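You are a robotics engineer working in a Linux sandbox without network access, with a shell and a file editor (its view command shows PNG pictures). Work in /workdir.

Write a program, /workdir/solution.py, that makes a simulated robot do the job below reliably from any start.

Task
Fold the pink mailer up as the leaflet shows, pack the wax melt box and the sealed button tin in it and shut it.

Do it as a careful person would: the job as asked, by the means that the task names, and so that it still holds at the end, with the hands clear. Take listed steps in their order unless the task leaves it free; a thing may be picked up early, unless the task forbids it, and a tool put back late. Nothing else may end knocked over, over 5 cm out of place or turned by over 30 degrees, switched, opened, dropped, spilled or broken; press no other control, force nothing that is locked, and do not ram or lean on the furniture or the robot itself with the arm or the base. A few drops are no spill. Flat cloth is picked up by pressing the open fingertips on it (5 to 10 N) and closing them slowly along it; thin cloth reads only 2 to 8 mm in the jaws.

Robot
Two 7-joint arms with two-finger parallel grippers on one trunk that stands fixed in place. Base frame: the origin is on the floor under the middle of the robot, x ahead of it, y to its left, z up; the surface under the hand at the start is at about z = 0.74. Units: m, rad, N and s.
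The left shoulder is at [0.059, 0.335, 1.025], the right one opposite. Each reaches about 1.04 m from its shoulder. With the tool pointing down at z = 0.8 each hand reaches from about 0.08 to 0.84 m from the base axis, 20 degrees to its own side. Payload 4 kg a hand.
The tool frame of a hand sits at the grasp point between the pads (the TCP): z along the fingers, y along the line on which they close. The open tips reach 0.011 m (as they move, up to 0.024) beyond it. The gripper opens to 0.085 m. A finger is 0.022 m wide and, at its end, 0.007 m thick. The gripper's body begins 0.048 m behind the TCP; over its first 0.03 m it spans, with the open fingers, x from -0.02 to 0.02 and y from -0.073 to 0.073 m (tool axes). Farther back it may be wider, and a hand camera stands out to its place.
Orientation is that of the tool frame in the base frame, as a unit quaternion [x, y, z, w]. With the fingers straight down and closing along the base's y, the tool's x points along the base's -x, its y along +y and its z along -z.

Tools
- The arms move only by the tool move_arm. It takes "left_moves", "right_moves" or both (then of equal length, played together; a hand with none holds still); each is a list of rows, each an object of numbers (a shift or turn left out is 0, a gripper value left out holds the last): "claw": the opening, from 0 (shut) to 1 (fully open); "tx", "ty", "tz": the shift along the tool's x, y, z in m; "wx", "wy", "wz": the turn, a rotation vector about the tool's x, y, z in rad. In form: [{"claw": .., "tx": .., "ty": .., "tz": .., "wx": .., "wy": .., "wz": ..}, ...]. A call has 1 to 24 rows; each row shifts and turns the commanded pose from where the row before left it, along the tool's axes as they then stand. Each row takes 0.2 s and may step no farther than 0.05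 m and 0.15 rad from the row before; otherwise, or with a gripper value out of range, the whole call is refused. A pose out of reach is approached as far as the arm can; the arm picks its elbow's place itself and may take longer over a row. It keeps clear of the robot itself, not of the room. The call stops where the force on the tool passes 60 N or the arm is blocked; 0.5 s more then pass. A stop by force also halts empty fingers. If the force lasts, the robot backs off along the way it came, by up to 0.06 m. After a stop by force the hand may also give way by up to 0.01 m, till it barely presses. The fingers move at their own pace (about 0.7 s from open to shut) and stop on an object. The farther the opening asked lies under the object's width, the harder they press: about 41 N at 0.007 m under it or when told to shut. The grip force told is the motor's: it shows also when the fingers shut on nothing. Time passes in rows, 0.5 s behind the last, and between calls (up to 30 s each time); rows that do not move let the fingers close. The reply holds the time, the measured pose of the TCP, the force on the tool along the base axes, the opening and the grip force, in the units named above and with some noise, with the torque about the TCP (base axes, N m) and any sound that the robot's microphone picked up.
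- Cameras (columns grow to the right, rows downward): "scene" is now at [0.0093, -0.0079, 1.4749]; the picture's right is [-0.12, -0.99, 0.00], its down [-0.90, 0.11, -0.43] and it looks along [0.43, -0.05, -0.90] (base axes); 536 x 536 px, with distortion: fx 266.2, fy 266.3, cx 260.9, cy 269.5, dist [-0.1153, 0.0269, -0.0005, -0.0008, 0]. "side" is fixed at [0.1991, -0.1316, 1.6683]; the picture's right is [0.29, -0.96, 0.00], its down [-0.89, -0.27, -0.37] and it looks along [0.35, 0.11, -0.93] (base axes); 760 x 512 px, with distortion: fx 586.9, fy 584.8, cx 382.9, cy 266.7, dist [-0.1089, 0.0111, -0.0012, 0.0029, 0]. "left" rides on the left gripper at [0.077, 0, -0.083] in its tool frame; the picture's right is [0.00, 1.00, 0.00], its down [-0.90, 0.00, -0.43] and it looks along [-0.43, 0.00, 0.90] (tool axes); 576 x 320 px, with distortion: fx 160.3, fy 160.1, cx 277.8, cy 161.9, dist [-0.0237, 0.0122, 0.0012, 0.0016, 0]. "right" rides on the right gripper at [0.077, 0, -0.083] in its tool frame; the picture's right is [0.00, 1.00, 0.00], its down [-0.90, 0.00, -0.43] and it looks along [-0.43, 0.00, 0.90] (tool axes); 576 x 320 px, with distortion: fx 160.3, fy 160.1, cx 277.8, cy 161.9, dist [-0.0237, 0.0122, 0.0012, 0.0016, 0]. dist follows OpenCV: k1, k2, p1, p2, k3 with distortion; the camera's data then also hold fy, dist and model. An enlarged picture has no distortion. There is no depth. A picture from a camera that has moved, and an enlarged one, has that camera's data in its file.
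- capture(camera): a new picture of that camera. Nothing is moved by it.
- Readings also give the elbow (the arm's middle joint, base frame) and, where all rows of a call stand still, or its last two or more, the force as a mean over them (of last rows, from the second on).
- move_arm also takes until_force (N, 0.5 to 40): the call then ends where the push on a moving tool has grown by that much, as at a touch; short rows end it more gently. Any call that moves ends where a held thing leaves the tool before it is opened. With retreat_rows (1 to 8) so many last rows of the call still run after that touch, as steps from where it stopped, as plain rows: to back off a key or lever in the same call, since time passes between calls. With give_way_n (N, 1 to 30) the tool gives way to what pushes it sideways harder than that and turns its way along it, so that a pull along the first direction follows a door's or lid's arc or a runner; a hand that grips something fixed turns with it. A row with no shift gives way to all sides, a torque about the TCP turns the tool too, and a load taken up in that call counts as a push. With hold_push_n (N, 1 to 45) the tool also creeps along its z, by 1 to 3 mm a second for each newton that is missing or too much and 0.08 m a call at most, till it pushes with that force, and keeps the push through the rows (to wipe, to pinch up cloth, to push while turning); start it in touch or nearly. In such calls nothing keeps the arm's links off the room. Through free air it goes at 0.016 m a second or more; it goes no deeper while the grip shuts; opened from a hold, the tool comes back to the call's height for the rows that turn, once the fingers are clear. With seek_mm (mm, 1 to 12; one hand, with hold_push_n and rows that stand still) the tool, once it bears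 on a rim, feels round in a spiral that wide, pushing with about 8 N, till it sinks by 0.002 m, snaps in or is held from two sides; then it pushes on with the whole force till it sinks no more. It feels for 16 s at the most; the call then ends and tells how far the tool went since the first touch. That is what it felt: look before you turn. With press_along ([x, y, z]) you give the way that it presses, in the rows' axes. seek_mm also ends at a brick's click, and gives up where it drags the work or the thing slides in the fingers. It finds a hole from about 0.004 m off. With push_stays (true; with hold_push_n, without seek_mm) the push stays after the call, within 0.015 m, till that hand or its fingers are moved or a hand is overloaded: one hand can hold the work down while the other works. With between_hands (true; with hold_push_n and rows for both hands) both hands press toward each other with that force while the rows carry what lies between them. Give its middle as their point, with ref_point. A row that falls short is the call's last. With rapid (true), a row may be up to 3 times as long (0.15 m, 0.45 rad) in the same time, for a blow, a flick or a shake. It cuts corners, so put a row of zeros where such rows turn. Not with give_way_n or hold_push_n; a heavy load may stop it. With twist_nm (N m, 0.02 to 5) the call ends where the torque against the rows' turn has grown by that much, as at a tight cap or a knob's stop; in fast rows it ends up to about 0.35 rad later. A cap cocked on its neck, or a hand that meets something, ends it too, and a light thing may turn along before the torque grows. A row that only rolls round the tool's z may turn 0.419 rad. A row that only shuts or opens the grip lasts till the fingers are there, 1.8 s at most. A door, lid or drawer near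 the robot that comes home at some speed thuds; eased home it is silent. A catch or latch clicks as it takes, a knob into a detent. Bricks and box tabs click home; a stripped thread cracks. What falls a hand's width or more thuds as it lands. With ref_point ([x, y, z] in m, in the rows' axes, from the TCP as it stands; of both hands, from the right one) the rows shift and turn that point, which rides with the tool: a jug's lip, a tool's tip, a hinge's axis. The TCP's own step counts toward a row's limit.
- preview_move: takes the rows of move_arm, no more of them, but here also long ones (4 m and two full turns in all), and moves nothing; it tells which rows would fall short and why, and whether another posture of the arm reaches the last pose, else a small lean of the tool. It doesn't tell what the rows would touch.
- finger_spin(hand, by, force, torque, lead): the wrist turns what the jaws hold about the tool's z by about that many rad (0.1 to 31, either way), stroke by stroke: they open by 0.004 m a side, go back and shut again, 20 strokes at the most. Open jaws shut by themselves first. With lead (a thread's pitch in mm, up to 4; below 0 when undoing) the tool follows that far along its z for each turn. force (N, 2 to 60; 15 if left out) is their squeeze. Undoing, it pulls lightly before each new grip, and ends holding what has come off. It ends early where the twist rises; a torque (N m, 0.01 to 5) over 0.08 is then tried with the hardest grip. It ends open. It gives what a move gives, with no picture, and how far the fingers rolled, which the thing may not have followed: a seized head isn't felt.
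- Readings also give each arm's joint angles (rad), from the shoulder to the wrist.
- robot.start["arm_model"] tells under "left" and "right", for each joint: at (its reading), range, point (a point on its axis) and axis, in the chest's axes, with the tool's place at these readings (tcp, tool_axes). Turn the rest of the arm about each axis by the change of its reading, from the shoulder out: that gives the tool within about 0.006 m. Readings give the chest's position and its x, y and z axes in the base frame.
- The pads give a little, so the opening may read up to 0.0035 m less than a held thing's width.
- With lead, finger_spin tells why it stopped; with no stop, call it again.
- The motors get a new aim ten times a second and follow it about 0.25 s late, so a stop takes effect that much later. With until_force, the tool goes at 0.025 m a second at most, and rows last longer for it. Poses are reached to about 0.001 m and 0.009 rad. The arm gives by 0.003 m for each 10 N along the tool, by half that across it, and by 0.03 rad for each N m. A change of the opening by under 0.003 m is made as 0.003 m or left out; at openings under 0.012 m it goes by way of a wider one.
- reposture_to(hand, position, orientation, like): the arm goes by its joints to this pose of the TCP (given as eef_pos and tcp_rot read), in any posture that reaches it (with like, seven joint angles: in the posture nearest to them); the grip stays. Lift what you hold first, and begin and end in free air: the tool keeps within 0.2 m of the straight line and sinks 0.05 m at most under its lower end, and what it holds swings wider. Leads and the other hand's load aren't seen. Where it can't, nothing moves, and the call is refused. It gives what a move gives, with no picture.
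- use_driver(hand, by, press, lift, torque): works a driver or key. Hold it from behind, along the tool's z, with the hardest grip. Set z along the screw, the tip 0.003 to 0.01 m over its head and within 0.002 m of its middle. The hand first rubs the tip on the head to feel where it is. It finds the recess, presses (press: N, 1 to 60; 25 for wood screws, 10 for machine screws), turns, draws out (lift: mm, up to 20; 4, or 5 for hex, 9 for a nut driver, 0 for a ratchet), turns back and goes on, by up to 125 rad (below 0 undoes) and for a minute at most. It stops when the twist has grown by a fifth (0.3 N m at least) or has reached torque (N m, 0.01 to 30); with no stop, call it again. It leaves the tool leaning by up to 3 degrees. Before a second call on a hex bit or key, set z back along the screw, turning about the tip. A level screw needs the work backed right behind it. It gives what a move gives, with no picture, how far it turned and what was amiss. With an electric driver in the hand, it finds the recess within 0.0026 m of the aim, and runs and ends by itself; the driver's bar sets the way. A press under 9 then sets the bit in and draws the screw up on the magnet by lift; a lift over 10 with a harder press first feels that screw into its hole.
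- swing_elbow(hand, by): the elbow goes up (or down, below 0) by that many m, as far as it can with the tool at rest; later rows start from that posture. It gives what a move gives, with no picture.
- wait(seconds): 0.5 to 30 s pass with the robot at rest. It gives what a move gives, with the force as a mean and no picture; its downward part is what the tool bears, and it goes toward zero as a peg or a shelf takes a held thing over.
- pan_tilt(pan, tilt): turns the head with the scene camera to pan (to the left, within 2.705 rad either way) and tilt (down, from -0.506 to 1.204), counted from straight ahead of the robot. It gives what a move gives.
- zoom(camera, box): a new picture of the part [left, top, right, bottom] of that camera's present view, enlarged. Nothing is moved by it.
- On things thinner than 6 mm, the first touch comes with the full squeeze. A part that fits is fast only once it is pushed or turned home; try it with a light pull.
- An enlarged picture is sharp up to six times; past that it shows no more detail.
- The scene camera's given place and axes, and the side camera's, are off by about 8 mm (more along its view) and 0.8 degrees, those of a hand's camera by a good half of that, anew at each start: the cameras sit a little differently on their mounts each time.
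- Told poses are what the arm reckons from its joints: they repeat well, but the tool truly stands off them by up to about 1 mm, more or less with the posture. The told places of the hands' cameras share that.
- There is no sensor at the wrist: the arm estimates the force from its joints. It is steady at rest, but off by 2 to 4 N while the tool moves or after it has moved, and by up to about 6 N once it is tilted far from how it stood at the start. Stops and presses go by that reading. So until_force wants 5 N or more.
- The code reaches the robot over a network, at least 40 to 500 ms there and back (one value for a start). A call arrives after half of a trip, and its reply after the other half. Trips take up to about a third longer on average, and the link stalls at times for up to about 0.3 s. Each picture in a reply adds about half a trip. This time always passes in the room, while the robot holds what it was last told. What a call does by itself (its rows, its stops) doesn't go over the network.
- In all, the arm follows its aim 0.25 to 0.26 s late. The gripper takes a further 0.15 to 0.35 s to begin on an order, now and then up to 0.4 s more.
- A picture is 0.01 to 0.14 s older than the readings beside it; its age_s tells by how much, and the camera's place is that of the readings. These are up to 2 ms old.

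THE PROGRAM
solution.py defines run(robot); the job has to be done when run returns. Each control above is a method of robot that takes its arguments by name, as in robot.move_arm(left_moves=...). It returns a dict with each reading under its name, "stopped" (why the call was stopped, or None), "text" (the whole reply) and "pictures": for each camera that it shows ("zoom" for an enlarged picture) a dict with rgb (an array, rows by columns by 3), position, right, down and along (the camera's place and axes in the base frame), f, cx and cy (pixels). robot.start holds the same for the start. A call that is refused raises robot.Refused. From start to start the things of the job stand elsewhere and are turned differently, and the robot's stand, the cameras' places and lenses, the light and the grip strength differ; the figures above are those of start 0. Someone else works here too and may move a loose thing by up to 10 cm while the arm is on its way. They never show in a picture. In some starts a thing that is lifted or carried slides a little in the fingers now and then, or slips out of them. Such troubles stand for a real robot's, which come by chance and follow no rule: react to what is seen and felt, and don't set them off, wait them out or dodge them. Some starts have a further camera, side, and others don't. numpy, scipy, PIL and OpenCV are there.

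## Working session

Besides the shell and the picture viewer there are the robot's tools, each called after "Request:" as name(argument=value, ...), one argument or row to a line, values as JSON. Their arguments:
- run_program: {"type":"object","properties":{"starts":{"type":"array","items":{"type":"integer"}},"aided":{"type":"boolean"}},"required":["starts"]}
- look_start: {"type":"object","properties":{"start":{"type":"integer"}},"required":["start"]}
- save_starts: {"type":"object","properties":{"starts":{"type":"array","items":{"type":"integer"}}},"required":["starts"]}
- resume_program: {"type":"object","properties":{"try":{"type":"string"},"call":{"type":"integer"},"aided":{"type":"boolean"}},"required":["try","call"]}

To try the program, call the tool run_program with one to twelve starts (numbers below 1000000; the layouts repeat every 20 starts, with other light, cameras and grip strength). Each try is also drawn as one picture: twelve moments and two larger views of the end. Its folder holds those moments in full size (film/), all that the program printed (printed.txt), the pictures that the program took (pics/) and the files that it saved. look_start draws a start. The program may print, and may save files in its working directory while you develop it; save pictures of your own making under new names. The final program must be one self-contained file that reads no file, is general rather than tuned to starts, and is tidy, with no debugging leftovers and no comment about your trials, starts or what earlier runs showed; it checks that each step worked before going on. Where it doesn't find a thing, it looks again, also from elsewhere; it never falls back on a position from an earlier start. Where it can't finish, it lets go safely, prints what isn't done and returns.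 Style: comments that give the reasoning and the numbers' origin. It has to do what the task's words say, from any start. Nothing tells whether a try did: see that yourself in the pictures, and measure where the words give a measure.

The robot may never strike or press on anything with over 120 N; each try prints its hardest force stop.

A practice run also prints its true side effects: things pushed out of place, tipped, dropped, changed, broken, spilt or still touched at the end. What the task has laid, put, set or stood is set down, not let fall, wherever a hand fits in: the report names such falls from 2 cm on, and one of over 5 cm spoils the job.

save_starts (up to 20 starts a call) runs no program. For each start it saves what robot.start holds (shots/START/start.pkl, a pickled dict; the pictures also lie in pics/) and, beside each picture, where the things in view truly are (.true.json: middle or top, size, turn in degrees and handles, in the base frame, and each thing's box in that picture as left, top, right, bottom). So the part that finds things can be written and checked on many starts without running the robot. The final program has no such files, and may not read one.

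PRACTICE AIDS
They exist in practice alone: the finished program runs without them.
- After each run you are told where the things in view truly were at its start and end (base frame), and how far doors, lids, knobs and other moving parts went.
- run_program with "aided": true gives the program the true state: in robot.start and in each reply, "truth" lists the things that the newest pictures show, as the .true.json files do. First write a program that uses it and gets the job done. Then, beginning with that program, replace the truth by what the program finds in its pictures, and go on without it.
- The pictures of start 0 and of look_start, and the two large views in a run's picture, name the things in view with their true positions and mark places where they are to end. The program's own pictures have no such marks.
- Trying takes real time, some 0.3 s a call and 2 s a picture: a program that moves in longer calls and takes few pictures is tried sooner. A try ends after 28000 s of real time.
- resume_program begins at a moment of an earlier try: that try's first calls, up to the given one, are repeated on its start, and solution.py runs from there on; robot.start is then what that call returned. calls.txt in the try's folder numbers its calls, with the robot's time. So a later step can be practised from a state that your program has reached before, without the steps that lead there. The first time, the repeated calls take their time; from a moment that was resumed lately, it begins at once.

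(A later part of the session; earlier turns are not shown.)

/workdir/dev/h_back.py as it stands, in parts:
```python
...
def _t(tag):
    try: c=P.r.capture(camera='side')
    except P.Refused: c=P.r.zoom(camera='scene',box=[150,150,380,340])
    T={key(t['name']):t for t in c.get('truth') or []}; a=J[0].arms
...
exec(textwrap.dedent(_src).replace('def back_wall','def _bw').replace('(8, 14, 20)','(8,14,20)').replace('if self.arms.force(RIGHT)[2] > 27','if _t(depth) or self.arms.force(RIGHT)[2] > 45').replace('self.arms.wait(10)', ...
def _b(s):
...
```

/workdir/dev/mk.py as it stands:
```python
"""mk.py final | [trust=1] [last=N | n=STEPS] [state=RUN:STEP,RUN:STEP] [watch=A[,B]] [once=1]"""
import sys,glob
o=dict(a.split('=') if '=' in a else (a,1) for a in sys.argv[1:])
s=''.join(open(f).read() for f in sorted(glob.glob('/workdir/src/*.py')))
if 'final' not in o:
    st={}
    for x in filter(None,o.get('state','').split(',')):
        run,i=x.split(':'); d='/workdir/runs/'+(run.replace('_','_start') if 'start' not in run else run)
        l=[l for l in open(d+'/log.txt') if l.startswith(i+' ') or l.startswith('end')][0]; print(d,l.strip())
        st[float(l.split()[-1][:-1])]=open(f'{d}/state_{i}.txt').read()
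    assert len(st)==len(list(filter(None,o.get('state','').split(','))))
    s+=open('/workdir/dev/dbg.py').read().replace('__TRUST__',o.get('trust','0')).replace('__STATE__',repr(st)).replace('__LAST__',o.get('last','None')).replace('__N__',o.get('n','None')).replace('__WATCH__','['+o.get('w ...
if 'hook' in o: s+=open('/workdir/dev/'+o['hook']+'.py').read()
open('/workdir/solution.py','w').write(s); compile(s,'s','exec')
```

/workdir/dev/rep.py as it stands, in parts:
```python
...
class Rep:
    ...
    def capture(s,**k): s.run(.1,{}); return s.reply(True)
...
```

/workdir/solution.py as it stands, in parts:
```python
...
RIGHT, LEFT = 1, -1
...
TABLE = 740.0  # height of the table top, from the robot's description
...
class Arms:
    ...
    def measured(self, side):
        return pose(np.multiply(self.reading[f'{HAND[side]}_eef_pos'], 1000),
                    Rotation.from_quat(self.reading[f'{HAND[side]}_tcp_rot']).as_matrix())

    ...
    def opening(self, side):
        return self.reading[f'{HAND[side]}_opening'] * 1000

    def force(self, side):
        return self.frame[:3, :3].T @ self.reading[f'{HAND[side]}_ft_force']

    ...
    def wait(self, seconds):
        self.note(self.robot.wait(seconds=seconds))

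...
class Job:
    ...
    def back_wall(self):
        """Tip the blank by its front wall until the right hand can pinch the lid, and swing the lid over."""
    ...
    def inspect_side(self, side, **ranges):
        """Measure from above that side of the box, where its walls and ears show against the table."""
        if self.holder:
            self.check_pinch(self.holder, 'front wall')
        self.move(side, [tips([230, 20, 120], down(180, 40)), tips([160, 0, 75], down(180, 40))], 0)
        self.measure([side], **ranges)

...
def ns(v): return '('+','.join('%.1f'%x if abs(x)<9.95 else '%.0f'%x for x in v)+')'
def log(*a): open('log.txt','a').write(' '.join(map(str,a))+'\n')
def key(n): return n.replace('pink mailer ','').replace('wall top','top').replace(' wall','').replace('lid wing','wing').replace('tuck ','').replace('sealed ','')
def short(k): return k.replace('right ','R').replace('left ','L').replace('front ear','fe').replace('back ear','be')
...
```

```bash
cd /workdir; cat $(ls -d runs/* | tail -1)/log.txt
```

```text
6 lock the left wall @166 0s
   T start back=77.0 front=89.4 Lbe=84.2 Rbe=86.3 lid=-22.4 F (-1.0,-1.8,-1.0) M (458,1.0,-90)
   T in 61 36 back=92.6 front=90.0 Lbe=84.2 Rbe=86.3 lid=-22.4 F (-0.9,1.4,-1.2) M (456,2.0,-90)
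   T   out hold 0 back=85.0 front=89.4 Lbe=84.2 Rbe=86.3 lid=-22.4 F (-1.5,-1.0,-0.7) M (458,1.0,-90)
   T   +10s back=79.1 front=89.3 Lbe=84.2 Rbe=86.3 lid=-22.5 F (-1.9,-1.4,-0.7) M (458,1.0,-90)
   T in 61 36 back=92.6 front=90.0 Lbe=84.2 Rbe=86.3 lid=-22.5 F (-3.5,0.7,-1.5) M (456,1.0,-90)
   T   out hold 10 back=85.0 front=89.4 Lbe=84.2 Rbe=86.3 lid=-22.5 F (-1.4,-0.8,-0.2) M (458,1.0,-90)
   T   +10s back=79.0 front=89.5 Lbe=84.2 Rbe=86.3 lid=-22.6 F (-0.7,-0.6,-0.6) M (458,1.0,-90)
   T in 57 36 back=92.6 front=90.2 Lbe=84.2 Rbe=86.3 lid=-22.6 F (-2.4,2.4,-0.6) M (454,2.0,-89)
   T   out hold 0 back=85.0 front=89.4 Lbe=84.2 Rbe=86.3 lid=-22.7 F (-0.1,-1.0,-0.5) M (458,1.0,-90)
   T   +10s back=79.4 front=89.3 Lbe=84.2 Rbe=86.3 lid=-22.7 F (-0.2,-1.2,-0.8) M (458,1.0,-90)
   T in 53 36 back=92.6 front=90.9 Lbe=84.2 Rbe=86.3 lid=-22.7 F (-2.9,3.6,0.7) M (452,3.0,-89)
   T   out hold 0 back=85.1 front=89.4 Lbe=84.2 Rbe=86.3 lid=-22.7 F (0.1,-0.7,0.2) M (458,1.0,-90)
   T   +10s back=79.6 front=89.4 Lbe=84.2 Rbe=86.3 lid=-22.7 F (0.1,-0.3,0.1) M (458,1.0,-90)
   T in 53 36 back=92.6 front=91.1 Lbe=84.2 Rbe=86.3 lid=-22.7 F (-3.3,1.6,-0.1) M (453,3.0,-89)
   T   out hold 10 back=85.2 front=89.3 Lbe=84.2 Rbe=86.3 lid=-22.8 F (-2.0,-2.1,-1.0) M (458,1.0,-90)
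   T   +10s back=80.2 front=89.4 Lbe=84.2 Rbe=86.3 lid=-22.8 F (-1.9,-2.1,-1.2) M (458,1.0,-90)
   T in 55 55 back=92.6 front=90.7 Lbe=84.2 Rbe=86.3 lid=-22.7 F (-1.4,2.3,1.0) M (454,2.0,-89)
   T   out hold 0 back=85.1 front=89.3 Lbe=84.2 Rbe=86.3 lid=-22.7 F (0.5,0.6,0.1) M (458,1.0,-90)
   T   +10s back=80.4 front=89.3 Lbe=84.2 Rbe=86.3 lid=-22.7 F (-0.4,-1.5,-0.5) M (458,1.0,-90)
   T in 49 55 back=92.6 front=91.2 Lbe=84.2 Rbe=86.3 lid=-22.7 F (-3.8,5.1,0.9) M (451,3.0,-88)
   T   out hold 0 back=85.1 front=89.2 Lbe=84.2 Rbe=86.3 lid=-22.7 F (-1.2,-2.0,-0.3) M (458,1.0,-90)
   T   +10s back=80.3 front=89.3 Lbe=84.2 Rbe=86.3 lid=-22.8 F (-1.1,-1.3,-0.6) M (458,1.0,-90)
   T in 49 55 back=92.6 front=91.7 Lbe=84.2 Rbe=86.3 lid=-22.8 F (-1.7,4.2,2.2) M (451,3.0,-88)
   T   out hold 30 back=85.1 front=89.2 Lbe=84.2 Rbe=86.3 lid=-22.8 F (-1.2,-2.1,-0.2) M (458,1.0,-90)
   T   +10s back=83.0 front=89.2 Lbe=84.2 Rbe=86.3 lid=-22.8 F (-1.4,-2.4,-1.6) M (458,1.0,-90)
end @204 493s
PRINT done
```

```bash
cd /workdir; cat > dev/h_back.txt <<'EOF'

import textwrap
def _t(tag):
    try: c=P.r.capture(camera='side')
    except P.Refused: c=P.r.zoom(camera='scene',box=[150,150,380,340])
    T={key(t['name']):t for t in c.get('truth') or []}; a=J[0].arms
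    log('   T',tag,*[short(n)+'=%.1f'%T[n]['now'] for n in('back','front','left back ear','right back ear','lid') if n in T],'F',ns(a.force(RIGHT)),'w%.1f'%a.opening(RIGHT),'z%.0f'%(a.measured(RIGHT)[2,3]-TABLE))
_src=open('solution.py').read(); _src=_src[_src.index('    def back_wall(self'):_src.index('    def inspect_side(')]
exec(textwrap.dedent(_src).replace('def back_wall','def _bw').replace('(8, 14, 20)','@D').replace('if self.arms.force(RIGHT)[2] > 27','if _t(depth) or self.arms.force(RIGHT)[2] > 45').replace('self.arms.wait(10)','[(self.arms.wait(w),_t("held")) for w in @W]'))
def _b(s):
    _bw(s); _t('after')
    for i in range(2): s.arms.wait(20); _t('+20')
Job.back_wall=_b
EOF
cat > dev/vb.sh <<'EOF'
cd /workdir; sed "s/@D/$2/; s/@W/$3/" dev/h_back.txt > dev/h_back.py; python3 dev/mk.py state=$1:3 n=1 once=1 hook=h_back
EOF
sh dev/vb.sh 049_16 "(8,14,20)" "(10,)"
```

```text
/workdir/runs/049_start16 3 fold the back wall @102 164s
```

Request:
resume_program(
  try="049_start16",
  call=102,
  aided=true,
)

```text
start 16: the program ran to its end; ended at 274 s after 39 calls; force stops 0; side effects: order box front is still touched; picture: runs/052_start16/film.png
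truly, at the start (base frame, m): pink mailer middle [0.39, 0.067, 0.741], turned -102.0 degrees; wax melt box middle [0.455, 0.369, 0.748], turned 107.0 degrees; pink mailer inside top [0.394, 0.066, 0.743], turned -102.0 degrees; sealed button tin middle [0.501, -0.154, 0.748], turned 51.0 degrees; pink mailer right lid wing middle [0.532, -0.072, 0.741], turned to 0.0 degrees (shut 90.0, open 0.0); pink mailer right back ear middle [0.448, -0.061, 0.741], turned to 0.0 degrees (shut 90.0, open 0.0); pink mailer left inner wall middle [0.431, 0.26, 0.741], turned to 0.0 degrees (shut 90.0, open 0.0); corrugated card layer middle [0.545, 0.562, 0.754], turned -90.0 degrees; pink mailer left wall top middle [0.424, 0.226, 0.741], turned to 0.0 degrees (shut 90.0, open 0.0); pink mailer right inner wall middle [0.348, -0.125, 0.741], turned to 0.0 degrees (shut 90.0, open 0.0); pink mailer right wall top middle [0.356, -0.091, 0.741], turned to 0.0 degrees (shut 90.0, open 0.0); blue daisy blotter middle [0.462, 0.562, 0.754], turned -90.0 degrees; pink mailer right outer wall middle [0.363, -0.056, 0.741], turned to -0.0 degrees (shut 90.0, open 0.0); pink mailer lid middle [0.554, 0.032, 0.741], turned to -0.0 degrees (shut 90.0, open 0.0); pink mailer tuck flap middle [0.632, 0.015, 0.741], turned to -0.0 degrees (shut 90.0, open 0.0); pink mailer back wall middle [0.473, 0.049, 0.741], turned to -0.0 degrees (shut 90.0, open 0.0)
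truly, at the end (base frame, m): pink mailer middle [0.454, 0.0, 0.742], turned -90.0 degrees; wax melt box middle [0.455, 0.369, 0.748], turned 107.0 degrees; pink mailer inside top [0.458, 0.0, 0.743], turned -90.0 degrees; sealed button tin middle [0.621, -0.179, 0.748], turned 33.0 degrees; pink mailer front wall middle [0.402, 0.0, 0.774], turned to 89.5 degrees (shut 90.0, open 0.0); pink mailer left front ear middle [0.402, 0.113, 0.773], turned to -0.8 degrees (shut 90.0, open 0.0); pink mailer right wall top middle [0.453, -0.162, 0.742], turned to -0.0 degrees (shut 90.0, open 0.0); pink mailer right inner wall middle [0.453, -0.197, 0.742], turned to 0.0 degrees (shut 90.0, open 0.0); pink mailer right front ear middle [0.4, -0.113, 0.773], turned to -1.0 degrees (shut 90.0, open 0.0); pink mailer right outer wall middle [0.453, -0.126, 0.742], turned to 0.1 degrees (shut 90.0, open 0.0); pink mailer right lid wing middle [0.536, -0.107, 0.85], turned to 0.5 degrees (shut 90.0, open 0.0); pink mailer back wall middle [0.508, -0.001, 0.774], turned to 87.3 degrees (shut 90.0, open 0.0); pink mailer right back ear middle [0.523, -0.108, 0.772], turned to -41.5 degrees (shut 90.0, open 0.0); pink mailer left outer wall middle [0.455, 0.126, 0.742], turned to 0.1 degrees (shut 90.0, open 0.0); pink mailer left back ear middle [0.525, 0.107, 0.772], turned to -41.5 degrees (shut 90.0, open 0.0); pink mailer left wall top middle [0.456, 0.162, 0.742], turned to 1.2 degrees (shut 90.0, open 0.0)
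truly, parts that move: pink mailer right lid wing turns from 90 (shut) to 0 (open) degrees: 0 at the start, -0.1 to 5 on the way, 0.5 at the end; pink mailer right back ear turns from 90 (shut) to 0 (open) degrees: 0 at the start, -74.3 to 0 on the way, -41.5 at the end; pink mailer left inner wall turns from 90 (shut) to 0 (open) degrees: 0 at the start, 0 to 0.1 on the way, 0 at the end; pink mailer left wall top turns from 90 (shut) to 0 (open) degrees: 0 at the start, -0.1 to 6.4 on the way, 1.2 at the end; pink mailer right inner wall turns from 90 (shut) to 0 (open) degrees: 0 at the start, -0.9 to 0.1 on the way, 0 at the end; pink mailer right wall top turns from 90 (shut) to 0 (open) degrees: 0 at the start, -0.7 to 0 on the way, -0 at the end; pink mailer right outer wall turns from 90 (shut) to 0 (open) degrees: -0 at the start, -0.1 to 0.7 on the way, 0.1 at the end; pink mailer lid turns from 90 (shut) to 0 (open) degrees: -0 at the start, -60.2 to -0 on the way, -29.6 at the end
done
```

```bash
cd /workdir; cat $(ls -d runs/* | tail -1)/log.txt; sh dev/vb.sh 049_16 "(8,14,20)" "(30,30)"
```

```text
3 fold the back wall @102 0s
  108 M(384,-12,-90) err(0.3,0.9,-0.3)  
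   T 8 back=144.1 front=65.1 Rbe=-13.9 lid=-37.7 F (5.7,-6.2,29) w5.0 z93
   T 14 back=147.4 front=65.1 Rbe=-22.6 lid=-39.6 F (4.8,-7.3,33) w5.3 z89
   T 20 back=150.3 front=65.1 Rbe=-30.7 lid=-41.1 F (4.7,-8.1,38) w5.9 z85
   T held back=161.2 front=65.1 Rbe=-74.3 lid=-60.2 F (4.3,-6.5,20) w3.3 z76
  132 M(454,0.9,-91) err(0.4,0.9,-0.6) back=89/89 [Lbe -42] [Rbe -42] lid-30  
   T after back=89.1 front=89.5 Lbe=-41.5 Rbe=-41.5 lid=-29.6 F (0.9,-0.8,3.1) w0.0 z93
   T +20 back=87.7 front=89.6 Lbe=-41.5 Rbe=-41.5 F (0.8,-1.2,2.2) w0.0 z93
   T +20 back=87.3 front=89.5 Lbe=-41.5 Rbe=-41.5 F (1.0,-1.4,2.3) w0.0 z93
end @134 274s
PRINT done
/workdir/runs/049_start16 3 fold the back wall @102 164s
```

Request:
resume_program(
  try="049_start16",
  call=102,
  aided=true,
)

```text
start 16: the program ran to its end; ended at 325 s after 41 calls; force stops 0; side effects: order box front is still touched; picture: runs/053_start16/film.png
truly, at the start (base frame, m): pink mailer middle [0.39, 0.067, 0.741], turned -102.0 degrees; wax melt box middle [0.455, 0.369, 0.748], turned 107.0 degrees; pink mailer inside top [0.394, 0.066, 0.743], turned -102.0 degrees; sealed button tin middle [0.501, -0.154, 0.748], turned 51.0 degrees; pink mailer right lid wing middle [0.532, -0.072, 0.741], turned to 0.0 degrees (shut 90.0, open 0.0); pink mailer right back ear middle [0.448, -0.061, 0.741], turned to 0.0 degrees (shut 90.0, open 0.0); pink mailer left inner wall middle [0.431, 0.26, 0.741], turned to 0.0 degrees (shut 90.0, open 0.0); corrugated card layer middle [0.545, 0.562, 0.754], turned -90.0 degrees; pink mailer left wall top middle [0.424, 0.226, 0.741], turned to 0.0 degrees (shut 90.0, open 0.0); pink mailer right inner wall middle [0.348, -0.125, 0.741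], turned to 0.0 degrees (shut 90.0, open 0.0); pink mailer right wall top middle [0.356, -0.091, 0.741], turned to 0.0 degrees (shut 90.0, open 0.0); blue daisy blotter middle [0.462, 0.562, 0.754], turned -90.0 degrees; pink mailer right outer wall middle [0.363, -0.056, 0.741], turned to -0.0 degrees (shut 90.0, open 0.0); pink mailer lid middle [0.554, 0.032, 0.741], turned to -0.0 degrees (shut 90.0, open 0.0); pink mailer tuck flap middle [0.632, 0.015, 0.741], turned to -0.0 degrees (shut 90.0, open 0.0); pink mailer back wall middle [0.473, 0.049, 0.741], turned to -0.0 degrees (shut 90.0, open 0.0)
truly, at the end (base frame, m): pink mailer middle [0.455, 0.002, 0.742], turned -90.0 degrees; wax melt box middle [0.455, 0.369, 0.748], turned 107.0 degrees; pink mailer inside top [0.459, 0.002, 0.743], turned -90.0 degrees; sealed button tin middle [0.621, -0.179, 0.748], turned 33.0 degrees; pink mailer front wall middle [0.402, 0.002, 0.774], turned to 89.6 degrees (shut 90.0, open 0.0); pink mailer left front ear middle [0.402, 0.115, 0.773], turned to -0.8 degrees (shut 90.0, open 0.0); pink mailer right wall top middle [0.455, -0.16, 0.742], turned to -0.0 degrees (shut 90.0, open 0.0); pink mailer right inner wall middle [0.455, -0.196, 0.742], turned to 0.0 degrees (shut 90.0, open 0.0); pink mailer right front ear middle [0.402, -0.112, 0.773], turned to -0.9 degrees (shut 90.0, open 0.0); pink mailer right outer wall middle [0.455, -0.124, 0.742], turned to 0.1 degrees (shut 90.0, open 0.0); pink mailer right lid wing middle [0.541, -0.105, 0.848], turned to 0.2 degrees (shut 90.0, open 0.0); pink mailer back wall middle [0.51, 0.001, 0.774], turned to 85.7 degrees (shut 90.0, open 0.0); pink mailer right back ear middle [0.525, -0.106, 0.771], turned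 to -42.4 degrees (shut 90.0, open 0.0); pink mailer left outer wall middle [0.455, 0.128, 0.742], turned to 0.1 degrees (shut 90.0, open 0.0); pink mailer left back ear middle [0.526, 0.108, 0.771], turned to -42.4 degrees (shut 90.0, open 0.0); pink mailer left wall top middle [0.455, 0.163, 0.742], turned to 1.1 degrees (shut 90.0, open 0.0)
truly, parts that move: pink mailer right lid wing turns from 90 (shut) to 0 (open) degrees: 0 at the start, -0.2 to 5.2 on the way, 0.2 at the end; pink mailer right back ear turns from 90 (shut) to 0 (open) degrees: 0 at the start, -74.2 to 0 on the way, -42.4 at the end; pink mailer left inner wall turns from 90 (shut) to 0 (open) degrees: 0 at the start, 0 to 0 on the way, 0 at the end; pink mailer left wall top turns from 90 (shut) to 0 (open) degrees: 0 at the start, 0 to 6.6 on the way, 1.1 at the end; pink mailer right inner wall turns from 90 (shut) to 0 (open) degrees: 0 at the start, 0 to 0 on the way, 0 at the end; pink mailer right wall top turns from 90 (shut) to 0 (open) degrees: 0 at the start, 0 to 0 on the way, -0 at the end; pink mailer right outer wall turns from 90 (shut) to 0 (open) degrees: -0 at the start, -0 to 0.1 on the way, 0.1 at the end; pink mailer lid turns from 90 (shut) to 0 (open) degrees: -0 at the start, -59.5 to -0 on the way, -29.9 at the end
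done
```

```bash
cd /workdir; cat $(ls -d runs/* | tail -1)/log.txt
```

```text
3 fold the back wall @102 0s
  108 M(384,-12,-90) err(0.3,1.0,-0.3)  
   T 8 back=143.4 front=65.4 Rbe=-12.5 lid=-35.8 F (2.8,-4.8,28) w5.3 z91
   T 14 back=146.9 front=65.4 Rbe=-21.2 lid=-38.4 F (6.6,-7.9,34) w5.6 z88
   T 20 back=149.9 front=65.4 Rbe=-29.5 lid=-39.3 F (6.4,-8.5,36) w6.3 z83
   T held back=161.0 front=65.4 Rbe=-74.0 lid=-59.5 F (3.5,-5.8,19) w3.3 z74
   T held back=161.1 front=65.4 Rbe=-74.2 lid=-59.5 F (3.9,-5.6,18) w3.3 z74
  133 M(455,2.7,-90) err(0.2,0.7,-0.2) back=88/88 [Lbe -42] [Rbe -42] lid-30  
   T after back=87.9 front=89.5 Lbe=-42.4 Rbe=-42.4 lid=-29.9 F (1.7,0.5,2.4) w0.0 z92
   T +20 back=86.1 front=89.7 Lbe=-42.4 Rbe=-42.4 F (2.4,0.3,2.3) w0.0 z92
   T +20 back=85.7 front=89.6 Lbe=-42.4 Rbe=-42.4 F (2.2,0.2,2.3) w0.0 z92
end @135 325s
PRINT done
```

```bash
cd /workdir; wc -l src/*.py; cat src/d_job.py
```

```text
  170 src/a_geo.py
  152 src/b_arms.py
  271 src/c_vis.py
  857 src/d_job.py
 1450 total

# ---------------------------------------------------------------- the job

BENCH = np.array([455., 0, -90])  # where both arms keep clear of their joints' ends at every fold
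CENTROID = np.array([0, 60., 0])  # of the flat blank
READY = tips([250, -40, 150], down(-90))  # beside the mailer, clear of its raised lid and wings
AWAY = tips([380, -70, 270], down(-120))  # from BENCH: out of the head camera's way
# Joint angles at AWAY, from the arm's model. An elbow that starts high swings inward, and winds the arm up, when
# the hand comes near the robot; one that starts far out sinks to the table when the hand is turned level.
ELBOW_HIGH = [-1.25, .45, -1.53, 1.8, .45, 1.36, 2.23]
ELBOW_HALF = [-1.19, .73, -1.81, 1.8, .7, 1.56, 1.9]
ELBOW_OUT = [-1.0, 1.05, -2.1, 1.8, .9, 1.88, 1.56]
# The holding hand pinches the front wall beside its thumb notch and leans out of the other's way.
HOLD = pose([30, FRONT, 52], down(0, 25))
GRASP_HEIGHT = 4.5  # of the tips, when they take an item
CARRY_HEIGHT = 36  # of the tips: the item just clears the other item and the rack
EDGEWISE = down(90, 90)  # fingers level, from the right, to pinch a panel of the flat blank by its faces


def lid_frame(lid, flap=0):
    """Carries a point of the flat lid, or flap, to where it stands with the back wall upright."""
    return panel_frames({'back': 90, 'lid': lid, 'flap': flap})['flap']


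def between(start, end, share):
    """The frame part way between two places, turning about the blank's centroid."""
    first, last = (np.r_[apply(frame(place), CENTROID)[:2], place[2]] for place in (start, end))
    return frame(first + share * (last - first)) @ shift(*-CENTROID)


def place_of(matrix):
    return np.array([*matrix[:2, 3], wrap(np.degrees(np.arctan2(matrix[1, 0], matrix[0, 0])), -270)])


def gap(points, others):
    return np.linalg.norm(points[:, None, :2] - others[None, :, :2], axis=2).min()


class Job:
    def __init__(self, robot):
        self.robot, self.arms = robot, Arms(robot)
        self.errors = {camera: np.zeros(6) for camera in ('scene', 'left', 'right')}
        self.wax, self.tin = Item('wax melt box', 'purple', 36, 78), Item('button tin', 'teal', 48, 48)
        self.folds, self.room, self.bench = {}, None, BENCH
        self.holder = None  # the hand that pinches the front wall
        self.carried = None  # the hand that carries an item
        self.set_place(BENCH)

    def set_place(self, place):
        self.place = np.array(place, float)
        self.arms.frame = frame(place)

    def local(self, points):
        """Points on the table, from the base frame into the mailer's."""
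        return apply(inv(self.arms.frame), at_height(np.atleast_2d(points)[:, :2], TABLE))

    def in_room(self, matrix, place=BENCH):
        """A pose laid out for a mailer at that place, wherever the mailer is now."""
        return inv(self.arms.frame) @ frame(place) @ matrix

    def move(self, side, path, grip=None, **options):
        """Move one hand along a path written for the right hand."""
        path = [mirror(matrix, side) for matrix in (path if isinstance(path, list) else [path])]
        return self.arms.go({side: path}, grip=None if grip is None else {side: grip}, **options)

    def retire(self, *sides, elbow=ELBOW_HALF):
        """Take hands aside and give their arms a known posture, as the arms drift from it along every path."""
        aside = {side: frame(BENCH) @ mirror(AWAY, side) for side in sides}
        paths = {side: inv(self.arms.frame) @ pose(target[:3, 3], self.arms.command[side][:3, :3])
                 for side, target in aside.items() if np.abs(target - self.arms.command[side]).max() > 5}
        if paths:
            with suppress(OutOfReach):
                self.arms.go(paths)
        for side, target in aside.items():
            self.arms.reposture(side, target, elbow)

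    # ---- looking

    def scene_view(self, box=None):
        """An enlarged part of the head camera's picture; by default the part round the mailer."""
        if box is None:
            corners = apply(self.arms.frame, [(x, y, 0) for x in (-280, 280) for y in (-160, 330)])
            pixels = self.whole_scene.project(corners)
            box = np.clip([*pixels.min(0), *pixels.max(0)], 0, self.whole_scene.red.shape[0])
        reading = self.robot.zoom(camera='scene', box=[int(value) for value in box])
        return View(reading['pictures']['zoom'], self.errors['scene'], self.arms.limbs())

    def hand_view(self, side):
        picture = self.robot.capture(camera=HAND[side])['pictures'][HAND[side]]
        return View(picture, self.errors[HAND[side]], self.arms.limbs())

    def measure(self, hands=(), **ranges):
        """Measure the mailer's place and the creases named, each within its range. True if it has been moved."""
        views = [self.scene_view()] + [self.hand_view(side) for side in hands]
        start = self.place
        if not self.holder:
            # Anyone may have pushed it by up to 100 mm since the last look. The first crease is tried at several
            # angles, or one that is not as expected would pass for such a push.
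            guesses = [self.folds] + [{**self.folds, name: angle} for name, limits in list(ranges.items())[:1]
                                      for angle in np.linspace(*limits, 5)]
            found = [(search_mailer(views[0], start, folds, 120, 32)[0], folds) for folds in guesses]
            moved = max(found, key=lambda model: views[0].agreement(*model))
            if views[0].agreement(*moved) > max(views[0].agreement(start, folds) for folds in guesses) + 1500:
                start = moved[0]
        for _ in range(min(2, len(ranges))):
            for name, (low, high) in ranges.items():
                self.folds[name] = scan_fold(views, start, self.folds, name, np.arange(low, high + 1, 4.))
        place, self.folds, support = fit_mailer(views, start, self.folds, list(ranges))
        if support < 40:  # edge points lie 5 mm apart
            raise Failed('the mailer is not to be seen where it was')
        self.folds.update({name: np.clip(self.folds[name], *limits) for name, limits in ranges.items()})
        distance = gap(place[None], self.place[None]) + 3 * abs(wrap(place[2] - self.place[2]))
        self.set_place(place)
        return distance > 15

    def survey(self):
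        """Find the blank, calibrate the cameras on it, find the items and map the table."""
        for side in HAND:
            self.arms.reposture(side, frame(BENCH) @ mirror(AWAY, side), ELBOW_HALF)
        self.robot.pan_tilt(pan=0, tilt=1.1)
        self.whole_scene = View(self.robot.capture(camera='scene')['pictures']['scene'], self.errors['scene'])
        place, score = search_mailer(self.whole_scene, BENCH, {}, 260, 180)
        if score < .6:  # less than four fifths of the model lie on card
            raise Failed('no flat pink blank is to be seen')
        self.set_place(place_of(frame(place)))
        # The cameras sit a few mm off their given places. One blank seen from all round tells how far.
        views = [self.scene_view()]
        over_blank = (*apply(self.arms.frame, CENTROID)[:2] - (60, 0), -90)
        for side in HAND:
            for point, azimuth in (([170, 20, 150], -90), ([-50, 20, 170], 180), ([120, 110, 130], 90)):
                view_pose = self.in_room(mirror(tips(point, down(azimuth)), side), over_blank)
                self.arms.go({side: view_pose}, grip={side: 0}, dwell=2)
                views.append(self.hand_view(side))
            self.retire(*HAND)
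        views.append(self.scene_view())
        for error in self.errors.values():
            error[:] = 0
        places = [fit_mailer([view], self.place, {})[0] for view in (views[0], views[-1])]
        if np.abs(places[0] - places[1]).max() > 3:
            raise Failed('the blank was moved while it was being looked at')
        place = places[0]
        for _ in range(2):
            place, _, support = fit_mailer(views[:-1], place, {}, errors=list(self.errors.values()))
        if support < 500:
            raise Failed('the pictures of the blank do not agree')
        self.set_place(place)
        view = self.find_items(self.wax, self.tin)
        self.room = Room(view, np.vstack([apply(self.arms.frame, panel_points({}))[:, :2],
                                          *(item.footprint(item.place) for item in (self.wax, self.tin))]))
        # Folded, the mailer and the hands behind it take the room of this strip.
        self.bench = self.room.nearest_free(BENCH, at_height([(x, 205) for x in range(-120, 121, 20)]
                                                             + [(x, 0) for x in (-235, 235)], 0))

    def find_items(self, *items):
        """Look over the whole table for the items; returns the head camera's view of it."""
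        self.retire(*HAND)
        view = self.scene_view([95, 105, 435, 385])
        for item in items:
            place = item.find(view, (560, 0), 540)
            # Failing that, the hands' cameras look: first where it last was, then all round and into the box.
            spots = [(LEFT, 260, 100), (RIGHT, 260, 100), (RIGHT, 0, 0), (LEFT, 280, -70), (RIGHT, 280, -70)]
            if item.place is not None:
                x, y, _ = apply(inv(frame(BENCH)), (*item.place[:2], TABLE))
                spots.sort(key=lambda spot: np.hypot(spot[0] * spot[1] - x, spot[2] - y))
            while place is None and spots:
                place = self.look_closer(item, *spots.pop(0))
            if place is None:
                raise Failed(f'the {item.name} is nowhere to be seen')
            item.place = place
        return view

    def look_closer(self, item, side, x, y):
        """Look for an item with that hand's camera from above a spot."""
        anchor = self.place if 'back' in self.folds else BENCH
        self.arms.go({side: [self.in_room(mirror(tips(point, down(-110)), side), anchor)
                             for point in ([260, -30, 200], [x, y, 150])]}, grip={side: 70})
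        place = item.find(self.hand_view(side), apply(frame(anchor), (side * x, y + 30, 0)), 260)
        self.arms.go({side: self.in_room(mirror(tips([260, -30, 200], down(-110)), side), anchor)})
        self.retire(*HAND)
        return place

    # ---- carrying the items

    def grasps(self, item, side, place):
        """The azimuths, in the mailer's frame, with which that hand can take the item at that place, best first."""
        # The wrist's range, for the right hand in the base frame, turns with the arm about its shoulder.
        bearing = np.degrees(np.arctan2(side * place[1] + 335, place[0] - 59))
        last = 162 + bearing
        if item.is_round:
            azimuths = np.arange(last - 12, last - 200, -30)
        else:
            azimuths = wrap(side * place[2], last - 180, 180) - np.array([0, 180])
        return list(side * azimuths[azimuths > last - 250] - self.place[2])

    def free_grasp(self, item, side, box_place=None):
        """An azimuth with which the hand comes down on the item clear of the raised mailer; None if there is none."""
        raised = panel_points(self.folds)
        raised = apply(frame(self.place if box_place is None else box_place), raised[raised[:, 2] > 20])
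        for azimuth in self.grasps(item, side, item.place):
            x, y, _ = apply(inv(frame((*item.place[:2], azimuth + self.place[2]))), raised).T
            # The hand seen from above, with 10 mm to spare: body and open jaws, and its camera.
            if not np.any((np.abs(x) < 55) & (np.abs(y) < 85) | (x > 0) & (x < 108) & (np.abs(y) < 58)):
                return azimuth
        return None

    def round_the_lid(self, side, point, azimuth, z, opening):
        """Poses that lead from beside the mailer to a point near it, round its lid and wings."""
        if 'back' not in self.folds:
            return [tips([*point[:2], z], down(azimuth), opening)]
        wide = side * max(side * point[0], 255)
        return [tips([side * 255, -10, z], down(-90), opening), tips([wide, point[1], z], down(azimuth), opening),
                tips([*point[:2], z], down(azimuth), opening)]

    def pick(self, item, side):
        """Take an item off the table; returns the azimuth of the grasp."""
        def over(z):
            return tips([*self.local(item.place)[0, :2], z], down(azimuth), item.width)

        def still_there():
            seen = item.find(self.hand_view(side), item.place, 170)
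            if seen is None:
                return True  # glare can hide it from this camera; the touch and the jaws' opening will tell
            moved, item.place = gap(seen[None], item.place[None]), seen
            return moved < 12

        azimuth = self.free_grasp(item, side)
        if azimuth is None:
            raise Failed(f'the {item.name} lies too near the mailer')
        self.arms.go({side: self.round_the_lid(side, self.local(item.place)[0], azimuth, 130, item.width)},
                     grip={side: item.width + 30})
        for z in (45, None):
            if not still_there():
                raise Failed(f'the {item.name} has been moved')
            if not item.is_round:
                azimuth += wrap(item.place[2] - self.place[2] - azimuth, -90, 180)
            self.arms.go({side: over(z or 28)})
        # Deep, for a sure hold, yet above the card, should the item lie beside the blank.
        if self.arms.go({side: over(GRASP_HEIGHT)}, touch=12):
            raise Failed(f'the fingers came down on something at the {item.name}')
        self.arms.grip(side, item.width - 5)  # about 15 N: firm, and no harm to a carton
        if abs(self.arms.opening(side) - item.width + .5) > 2.5:
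            raise Failed(f'the fingers did not close on the {item.name}')
        self.carried = side
        return azimuth

    def set_down(self, side, item, point, azimuth, floor=0):
        """Lower the carried item until it stands, and let go."""
        def over(z):
            return tips([*point[:2], floor + GRASP_HEIGHT + z], down(azimuth), item.width)

        self.arms.go({side: over(18)}, carrying=True)
        self.arms.go({side: over(.3)}, touch=8, carrying=True)  # it may have slid down in the fingers
        self.arms.grip(side, item.width + 7)
        self.carried = None

    def park(self, item, swept):
        """Set an item aside, clear of the points that the work will sweep over."""
        other = self.tin if item is self.wax else self.wax
        side = RIGHT if item.place[1] < 0 else LEFT
        azimuth = self.pick(item, side)
        x, y = (grid.ravel() for grid in np.meshgrid(np.arange(300, 700, 10), -side * np.arange(100, 400, 10)))
        spots = np.c_[x, y]
        room = np.min([np.linalg.norm(spots[:, None] - swept[:, :2], axis=2).min(1) - item.length / 2 - 30,
                       np.linalg.norm(spots - other.place[:2], axis=1) - 130, self.room.clearance(spots) - 75,
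< truncated lines 271-572 >
...-side: [tipped(7), tipped(0)]}, step=20)
        # The jaws open and roll upright astride the wall, which curls the strip over into the box.
        self.arms.go({side: finger(under_strip(64, 36), 44, 6.2)}, grip={side: 44}, dwell=3)
        self.move(side, [jaws(55, 54, x=108), jaws(50, 54)], step=10)
        self.move(side, [jaws(35, 52), jaws(20, 48)], step=10, turn=5)
        self.move(side, [jaws(5, 40), jaws(0, 31)], step=10, turn=5)
        self.arms.clicks = 0
        self.move(side, jaws(0, 30, 36), 36, dwell=2)
        for _ in range(4):
            # The tabs scrape over the floor and wedge there unless the strip can rise by 2.5 mm. With the hand
            # leaning inward on the wall's top edge, the inner finger rises by that much as it closes.
            for lean, opening in ((-14, 36), (-14, 29), (-14, 23), (-14, 17), (-7, 12)):
                self.move(side, jaws(lean, 30, opening, 94.7 - 36 * sin(lean)), opening, dwell=2)
            self.move(side, jaws(0, 30, 9.4, 94.7), 7, dwell=3)  # three layers of card are 9.4 mm thick
            self.move(side, jaws(0, 14, 9.4, 94.7), step=3)
            self.move(side, jaws(0, 21, 9.4, 94.7), step=6)
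            clicked = self.arms.clicks >= 2  # one for each tab
            if clicked:
                break
            self.arms.grip(side, 24)
        self.arms.grip(side, 30)
        self.arms.back_out(side, 65)
        # A press of about 25 N on the wall's top seats the tabs fully.
        self.move(side, tips([90, 0, 80], down(-90)), 0, dwell=4)
        self.move(side, [tips([90, 0, z], down(-90)) for z in (53, 53, 72)], step=5)
        self.arms.back_out(side, 45)
        self.folds.update({outer: 90, top: 90, inner: 90, f'{HAND[side]} front ear': 90, f'{HAND[side]} back ear': 90})
        self.inspect_side(side, back=(70, 110), **{outer: (2, 94)})
        if self.folds[outer] < 78 or not clicked:
            raise Failed(f'the {HAND[side]} wall has not locked')

    # ---- packing

    def in_box(self, place):
        """Whether a place is at least 10 mm inside the walls."""
        return np.all(np.abs(self.local(place)[0, :2]) < (76, 42))

    def pack(self, item, x):
        """Put an item on the box's floor at x."""
        self.let_go()
        self.find_items(item)
        self.measure()
        side = RIGHT if self.local(item.place)[0, 0] > 0 else LEFT
        if not self.in_box(item.place):
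            self.make_way(item, side)
            self.bring(item, side, x)
        self.look_in(item, side)
        # The tin, with the open fingers round it, needs the floor from x = -19 on.
        if item is self.wax and self.local(item.footprint(item.place))[:, 0].max() > -19:
            self.push_aside(item, side)
            self.look_in(item, side)
        self.move(side, READY)

    def make_way(self, item, side):
        """If the raised lid is in the way of the hand, slide the box off over the table where it lay flat."""
        if self.free_grasp(item, side) is not None:
            return
        goals = [self.bench + (dx, side * dy, 0) for dy in range(0, 131, 10) for dx in (0, -20, -40)]
        clear = (goal for goal in goals if self.free_grasp(item, side, goal + (6, -6 * side, 0)) is not None)
        self.hold(side)
        self.slide(next(clear, goals[-1]))
        self.let_go()
        self.measure()

    def bring(self, item, side, x):
        """Carry an item from the table into the box."""
        def over(x, y, z):
            return tips([x, y, z], down(-90), item.width)

        azimuth = self.pick(item, side)
        way = self.round_the_lid(side, self.local(item.place)[0], azimuth, CARRY_HEIGHT, item.width)[::-1]
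        # Low all the way, and over the wall with only 10 mm to spare, so that a slip is no long fall.
        way += [over(side * 180, -10, CARRY_HEIGHT), over(side * 150, -10, WALL + 18), over(x, -6, WALL + 18),
                over(x, 0, 55)]
        self.arms.go({side: way}, carrying=True)
        self.set_down(side, item, (x, 0), -90, CARD)
        self.arms.go({side: over(x, 0, 60)})

    def look_in(self, item, side):
        """Check that the item lies in the box, and note where."""
        self.move(side, tips([0, 5, 115], down(-90)), 70)
        self.measure([side])
        place = item.find(self.hand_view(side), self.place, 130, CARD)
        if place is None:
            self.move(side, READY)
            self.find_items(item)
        else:
            item.place = place
        if not self.in_box(item.place):
            raise Failed(f'the {item.name} is not in the box')

    def push_aside(self, item, side):
        """The open hand is too wide to set an item by a wall; closed fingers push it over to make room for the next."""
        x, y, _ = self.local(item.place)[0]

        def finger(x, z):
            return tips([x, np.clip(y, -15, 15), z], down(-90))

        behind = min(50, self.local(item.footprint(item.place))[:, 0].max() + 14)
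        self.arms.go({side: finger(behind, 100)}, grip={side: 0}, dwell=4)
        self.arms.go({side: finger(behind, 30)})
        if not self.arms.go({side: finger(behind, 12)}, touch=8):
            self.arms.go({side: [finger(-18, 12), finger(-8, 12)]}, step=10)
        self.arms.back_out(side, 70)

    # ---- shutting

    def lead_flap(self, *stations):
        """Pinch the tuck flap from the side and lead it along the stations, each the lid's angle and its own."""
        hand = EDGEWISE if sum(stations[0]) < 85 else down(-90, 90)  # the wrist does not roll far enough for both

        def pinch(angles):
            return lid_frame(*angles) @ pose([74, 248, MID], hand)

        approach = [shift(x) @ pinch(stations[0]) for x in (130, 70, 0)]
        self.move(RIGHT, [tips([230, 20, 120], down(180, 40))] + approach, 54)
        self.arms.grip(RIGHT, 0)
        for start, way in zip(stations, np.diff(stations, axis=0)):
            self.check_pinch(RIGHT, 'flap')
            shares = span(0, 1, 8 / np.abs(way).max())
            self.move(RIGHT, [pinch(start + share * way) for share in shares], step=20, dwell=2)
        self.arms.grip(RIGHT, 30)
        self.arms.back_out(RIGHT, 110)
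        self.folds['lid'], self.folds['flap'] = stations[-1]

    def open_lid(self):
        """Make sure that the lid leans back, and bend it back by its flap if it has come forward."""
        self.inspect_side(RIGHT, lid=(-42, 64))
        if self.folds['lid'] > 0:
            self.lead_flap(*((lid, self.folds.get('flap', 0)) for lid in (self.folds['lid'], -50, -15)))
            self.inspect_side(RIGHT, lid=(-42, 64))
        if self.folds['lid'] > 10:  # once it has been almost shut, it stays back by only 5 to 10 degrees
            raise Failed('the lid has not stayed open')

    def flap(self):
        """Crease the tuck flap. That it is still in the jaws at 110 degrees shows that it has been bent."""
        self.begin(RIGHT, ELBOW_HIGH)
        self.slide(self.bench)
        self.open_lid()
        # Its angle can't be seen against the leaflet's pink drawings. The open jaws find it up to 30 degrees
        # off, so any further try aims half way between flat and the 58 degrees that it springs back to.
        start, self.folds['flap'] = self.folds.get('flap', 0), 29
        self.lead_flap(*((self.folds['lid'], flap) for flap in (start, 110, 58)))

    def wings(self):
        """Fold both wings, so that they go down inside the side walls with the lid."""
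        if self.folds['lid'] > 0:  # a wing that did not fold has taken the lid forward with it
            self.begin(RIGHT, ELBOW_HIGH)
            self.open_lid()
        self.wing(RIGHT)
        self.wing(LEFT)

    def wing(self, side):
        """Fold a wing onto the lid between the jaws; it springs back to about a right angle."""
        self.begin(side, ELBOW_HIGH)
        name, lid = f'{HAND[side]} wing', lid_frame(self.folds['lid'])

        def jaws(x, y, before, opening=42):  # the front pad that far before the lid, the wrist well above the table
            return lid @ tips([x, y, MID + before], rot(z=15) @ EDGEWISE, opening, (0, -opening / 2, 0))

        # The push has to be far from the wing's crease and near the lid's, or it is the lid that gives way.
        self.move(side, [jaws(190, 170, -30), jaws(128, 156, -30)], 42)
        self.move(side, [jaws(128, 156, 5), jaws(121, 156, 24), jaws(107, 160, 37), jaws(85, 168, 39),
                         jaws(50, 175, 37)], step=12)
        self.move(side, jaws(48, 175, 5.5, 7), 7, dwell=4)
        self.move(side, jaws(48, 175, 40, 55), 55, dwell=2)
        self.move(side, jaws(190, 175, 40, 55))
        self.folds[name] = 94
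        self.inspect_side(side, lid=(-42, 30), **{name: (0, 100)})
        if self.folds[name] < 65 or self.folds['lid'] > 0:
            raise Failed(f'the {name} has not stayed folded')

    def shut(self):
        """The left hand holds the box down by a wall; the right curls the flap in behind the front wall and presses."""
        if not self.holder and self.is_shut():
            return
        self.retire(LEFT, elbow=ELBOW_HIGH)

        def on_wall(z, x=89.5):
            return tips([x, 0, z], down(180, 75), 70, (-11, 0, 0))

        def on_card(lid, flap, radius):
            return apply(lid_frame(lid, flap), [15, FLAP + radius, 0])

        def on_flap(lid, flap, radius, tilt=0):  # the finger nearer the robot on the flap's outer face
            return tips(on_card(lid, flap, radius), rot(x=tilt) @ down(180, 20), 48, (-11, -24, 0))

        def astride(lid, flap, radius):  # and the other finger, 48 mm away, on the lid
            corner = MID * np.tan(np.radians(flap / 2))
            arm = radius + corner
            behind = np.sqrt(48 ** 2 - (arm * sin(flap)) ** 2) - arm * cos(flap) - corner
            _, y, z = on_card(lid, 0, -behind) - on_card(lid, flap, radius)
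            return on_flap(lid, flap, radius, np.degrees(np.arctan2(z, y)))

        def on_lid(lid, behind, tilt=0, dz=0):  # the far finger on the lid, the near one before the flap
            return tips(on_card(lid, 0, -behind) + (0, 0, dz), rot(x=tilt) @ down(180, 20), 48, (-11, 24, 0))

        self.move(LEFT, [on_wall(140, 190), on_wall(90), on_wall(74)], 70)
        self.move(LEFT, on_wall(52), step=5)  # 15 mm under the wall's top: about 30 N
        self.let_go()
        if 0 < self.folds['lid'] < 64:
            # The flap only curls while the lid springs back against the far finger.
            self.retire(RIGHT, elbow=ELBOW_HIGH)
            self.open_lid()
        self.retire(RIGHT, elbow=ELBOW_OUT)
        lid = self.folds['lid']
        curl = ([on_flap(lid, 40, 30)] + [on_flap(*values) for values in np.linspace((lid, 60, 30), (34, 72, 33), 12)]
                + [astride(*values) for values in np.linspace((38, 74, 34), (47, 122, 37), 10)])
        # At 68 degrees the flap's end is 18 mm down behind the front wall. The lid must not rise again from there,
        # so the jaws stay as they are, and the hand slides forward off the flap while it presses on.
        tuck = [astride(angle, 122, 37) for angle in span(47, 68, 3)]
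        close = [on_lid(*values) for values in ((72, 47, 12), (76, 41, 6), (81, 35, 2), (86, 31), (90, 30))]
        path = curl + tuck + close if lid < 64 else close
        self.move(RIGHT, [shift(*way) @ path[0] for way in ((160, -100, 50), (160, 0, 40), (0, 10, 30))], 48)
        self.move(RIGHT, path)
        self.move(RIGHT, on_lid(90, 30, dz=-8), step=4)  # about 10 N
        self.move(RIGHT, [on_lid(90, 30, dz=10), on_lid(90, 30, dz=100)], step=15)
        self.move(LEFT, [on_wall(92), on_wall(172, 190)])
        self.arms.wait(3)
        if not self.is_shut():
            raise Failed('the lid has not stayed shut')

    def is_shut(self):
        """Look at the lid from both sides, from where one that stands ajar shows against the table."""
        self.retire(*HAND)
        self.arms.go({side: mirror(tips([190, 70, 150], down(-90, 50)), side) for side in HAND},
                     grip={side: 0 for side in HAND})
        self.folds.update(lid=90, flap=64)
        self.measure(list(HAND), lid=(-42, 90), flap=(40, 90))
        self.retire(*HAND)
        return self.folds['lid'] > 84 and self.folds['flap'] > 72  # a flap left outside would stand off the wall

    # ---- the order of things, and what happens when a step fails

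    def steps(self):
        """In the leaflet's order."""
        return [('find the mailer and the items', self.survey),
                ('lay the blank out', self.lay_out),
                ('fold the front wall', self.front_wall),
                ('fold the back wall', self.back_wall),
                ('fold the right ears', lambda: self.ears(RIGHT)),
                ('fold the left ears', lambda: self.ears(LEFT)),
                ('lock the left wall', lambda: self.side_wall(LEFT)),
                ('lock the right wall', lambda: self.side_wall(RIGHT)),
                ('pack the wax melt box', lambda: self.pack(self.wax, -20)),
                ('pack the button tin', lambda: self.pack(self.tin, 19)),
                ('crease the flap', self.flap),
                ('fold the wings', self.wings),
                ('shut the lid', self.shut)]

    def withdraw(self):
        """Set down what is carried, open the jaws, and back both hands out the way their fingers point."""
        arms = self.arms
        for side in HAND:
            arms.command[side] = arms.measured(side)
        if self.carried:
            arms.go({self.carried: shift(z=-arms.aim(self.carried)[2, 3]) @ arms.aim(self.carried)}, touch=8)
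        for side in sorted(HAND, key=lambda side: side == self.holder):
            arms.grip(side, min(85, arms.opening(side) + 20))
            if arms.aim(side)[2, 3] < 240:
                with suppress(OutOfReach):
                    arms.back_out(side, 70)
                with suppress(OutOfReach):
                    arms.go({side: shift(z=max(0, 240 - arms.aim(side)[2, 3])) @ arms.aim(side)})
        self.holder = self.carried = None
        self.retire(*HAND)

    def attempt(self, title, step):
        """Try a step up to four times; each begins by looking at how things stand."""
        for _ in range(4):
            try:
                step()
                return True
            except (Failed, self.robot.Refused) as trouble:
                print(f'{title}: {trouble}')
                if isinstance(trouble, Slipped):
                    self.carried = None
            try:
                self.withdraw()
            except (Failed, self.robot.Refused) as trouble:
                print(f'backing off: {trouble}')
        return False


def run(robot):
    job = Job(robot)
    steps = job.steps()
    for index, (title, step) in enumerate(steps):
        if not job.attempt(title, step):
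            print('Not done:', ', '.join(title for title, _ in steps[index:]))
            return
    print('The mailer is folded, packed and shut.')
```

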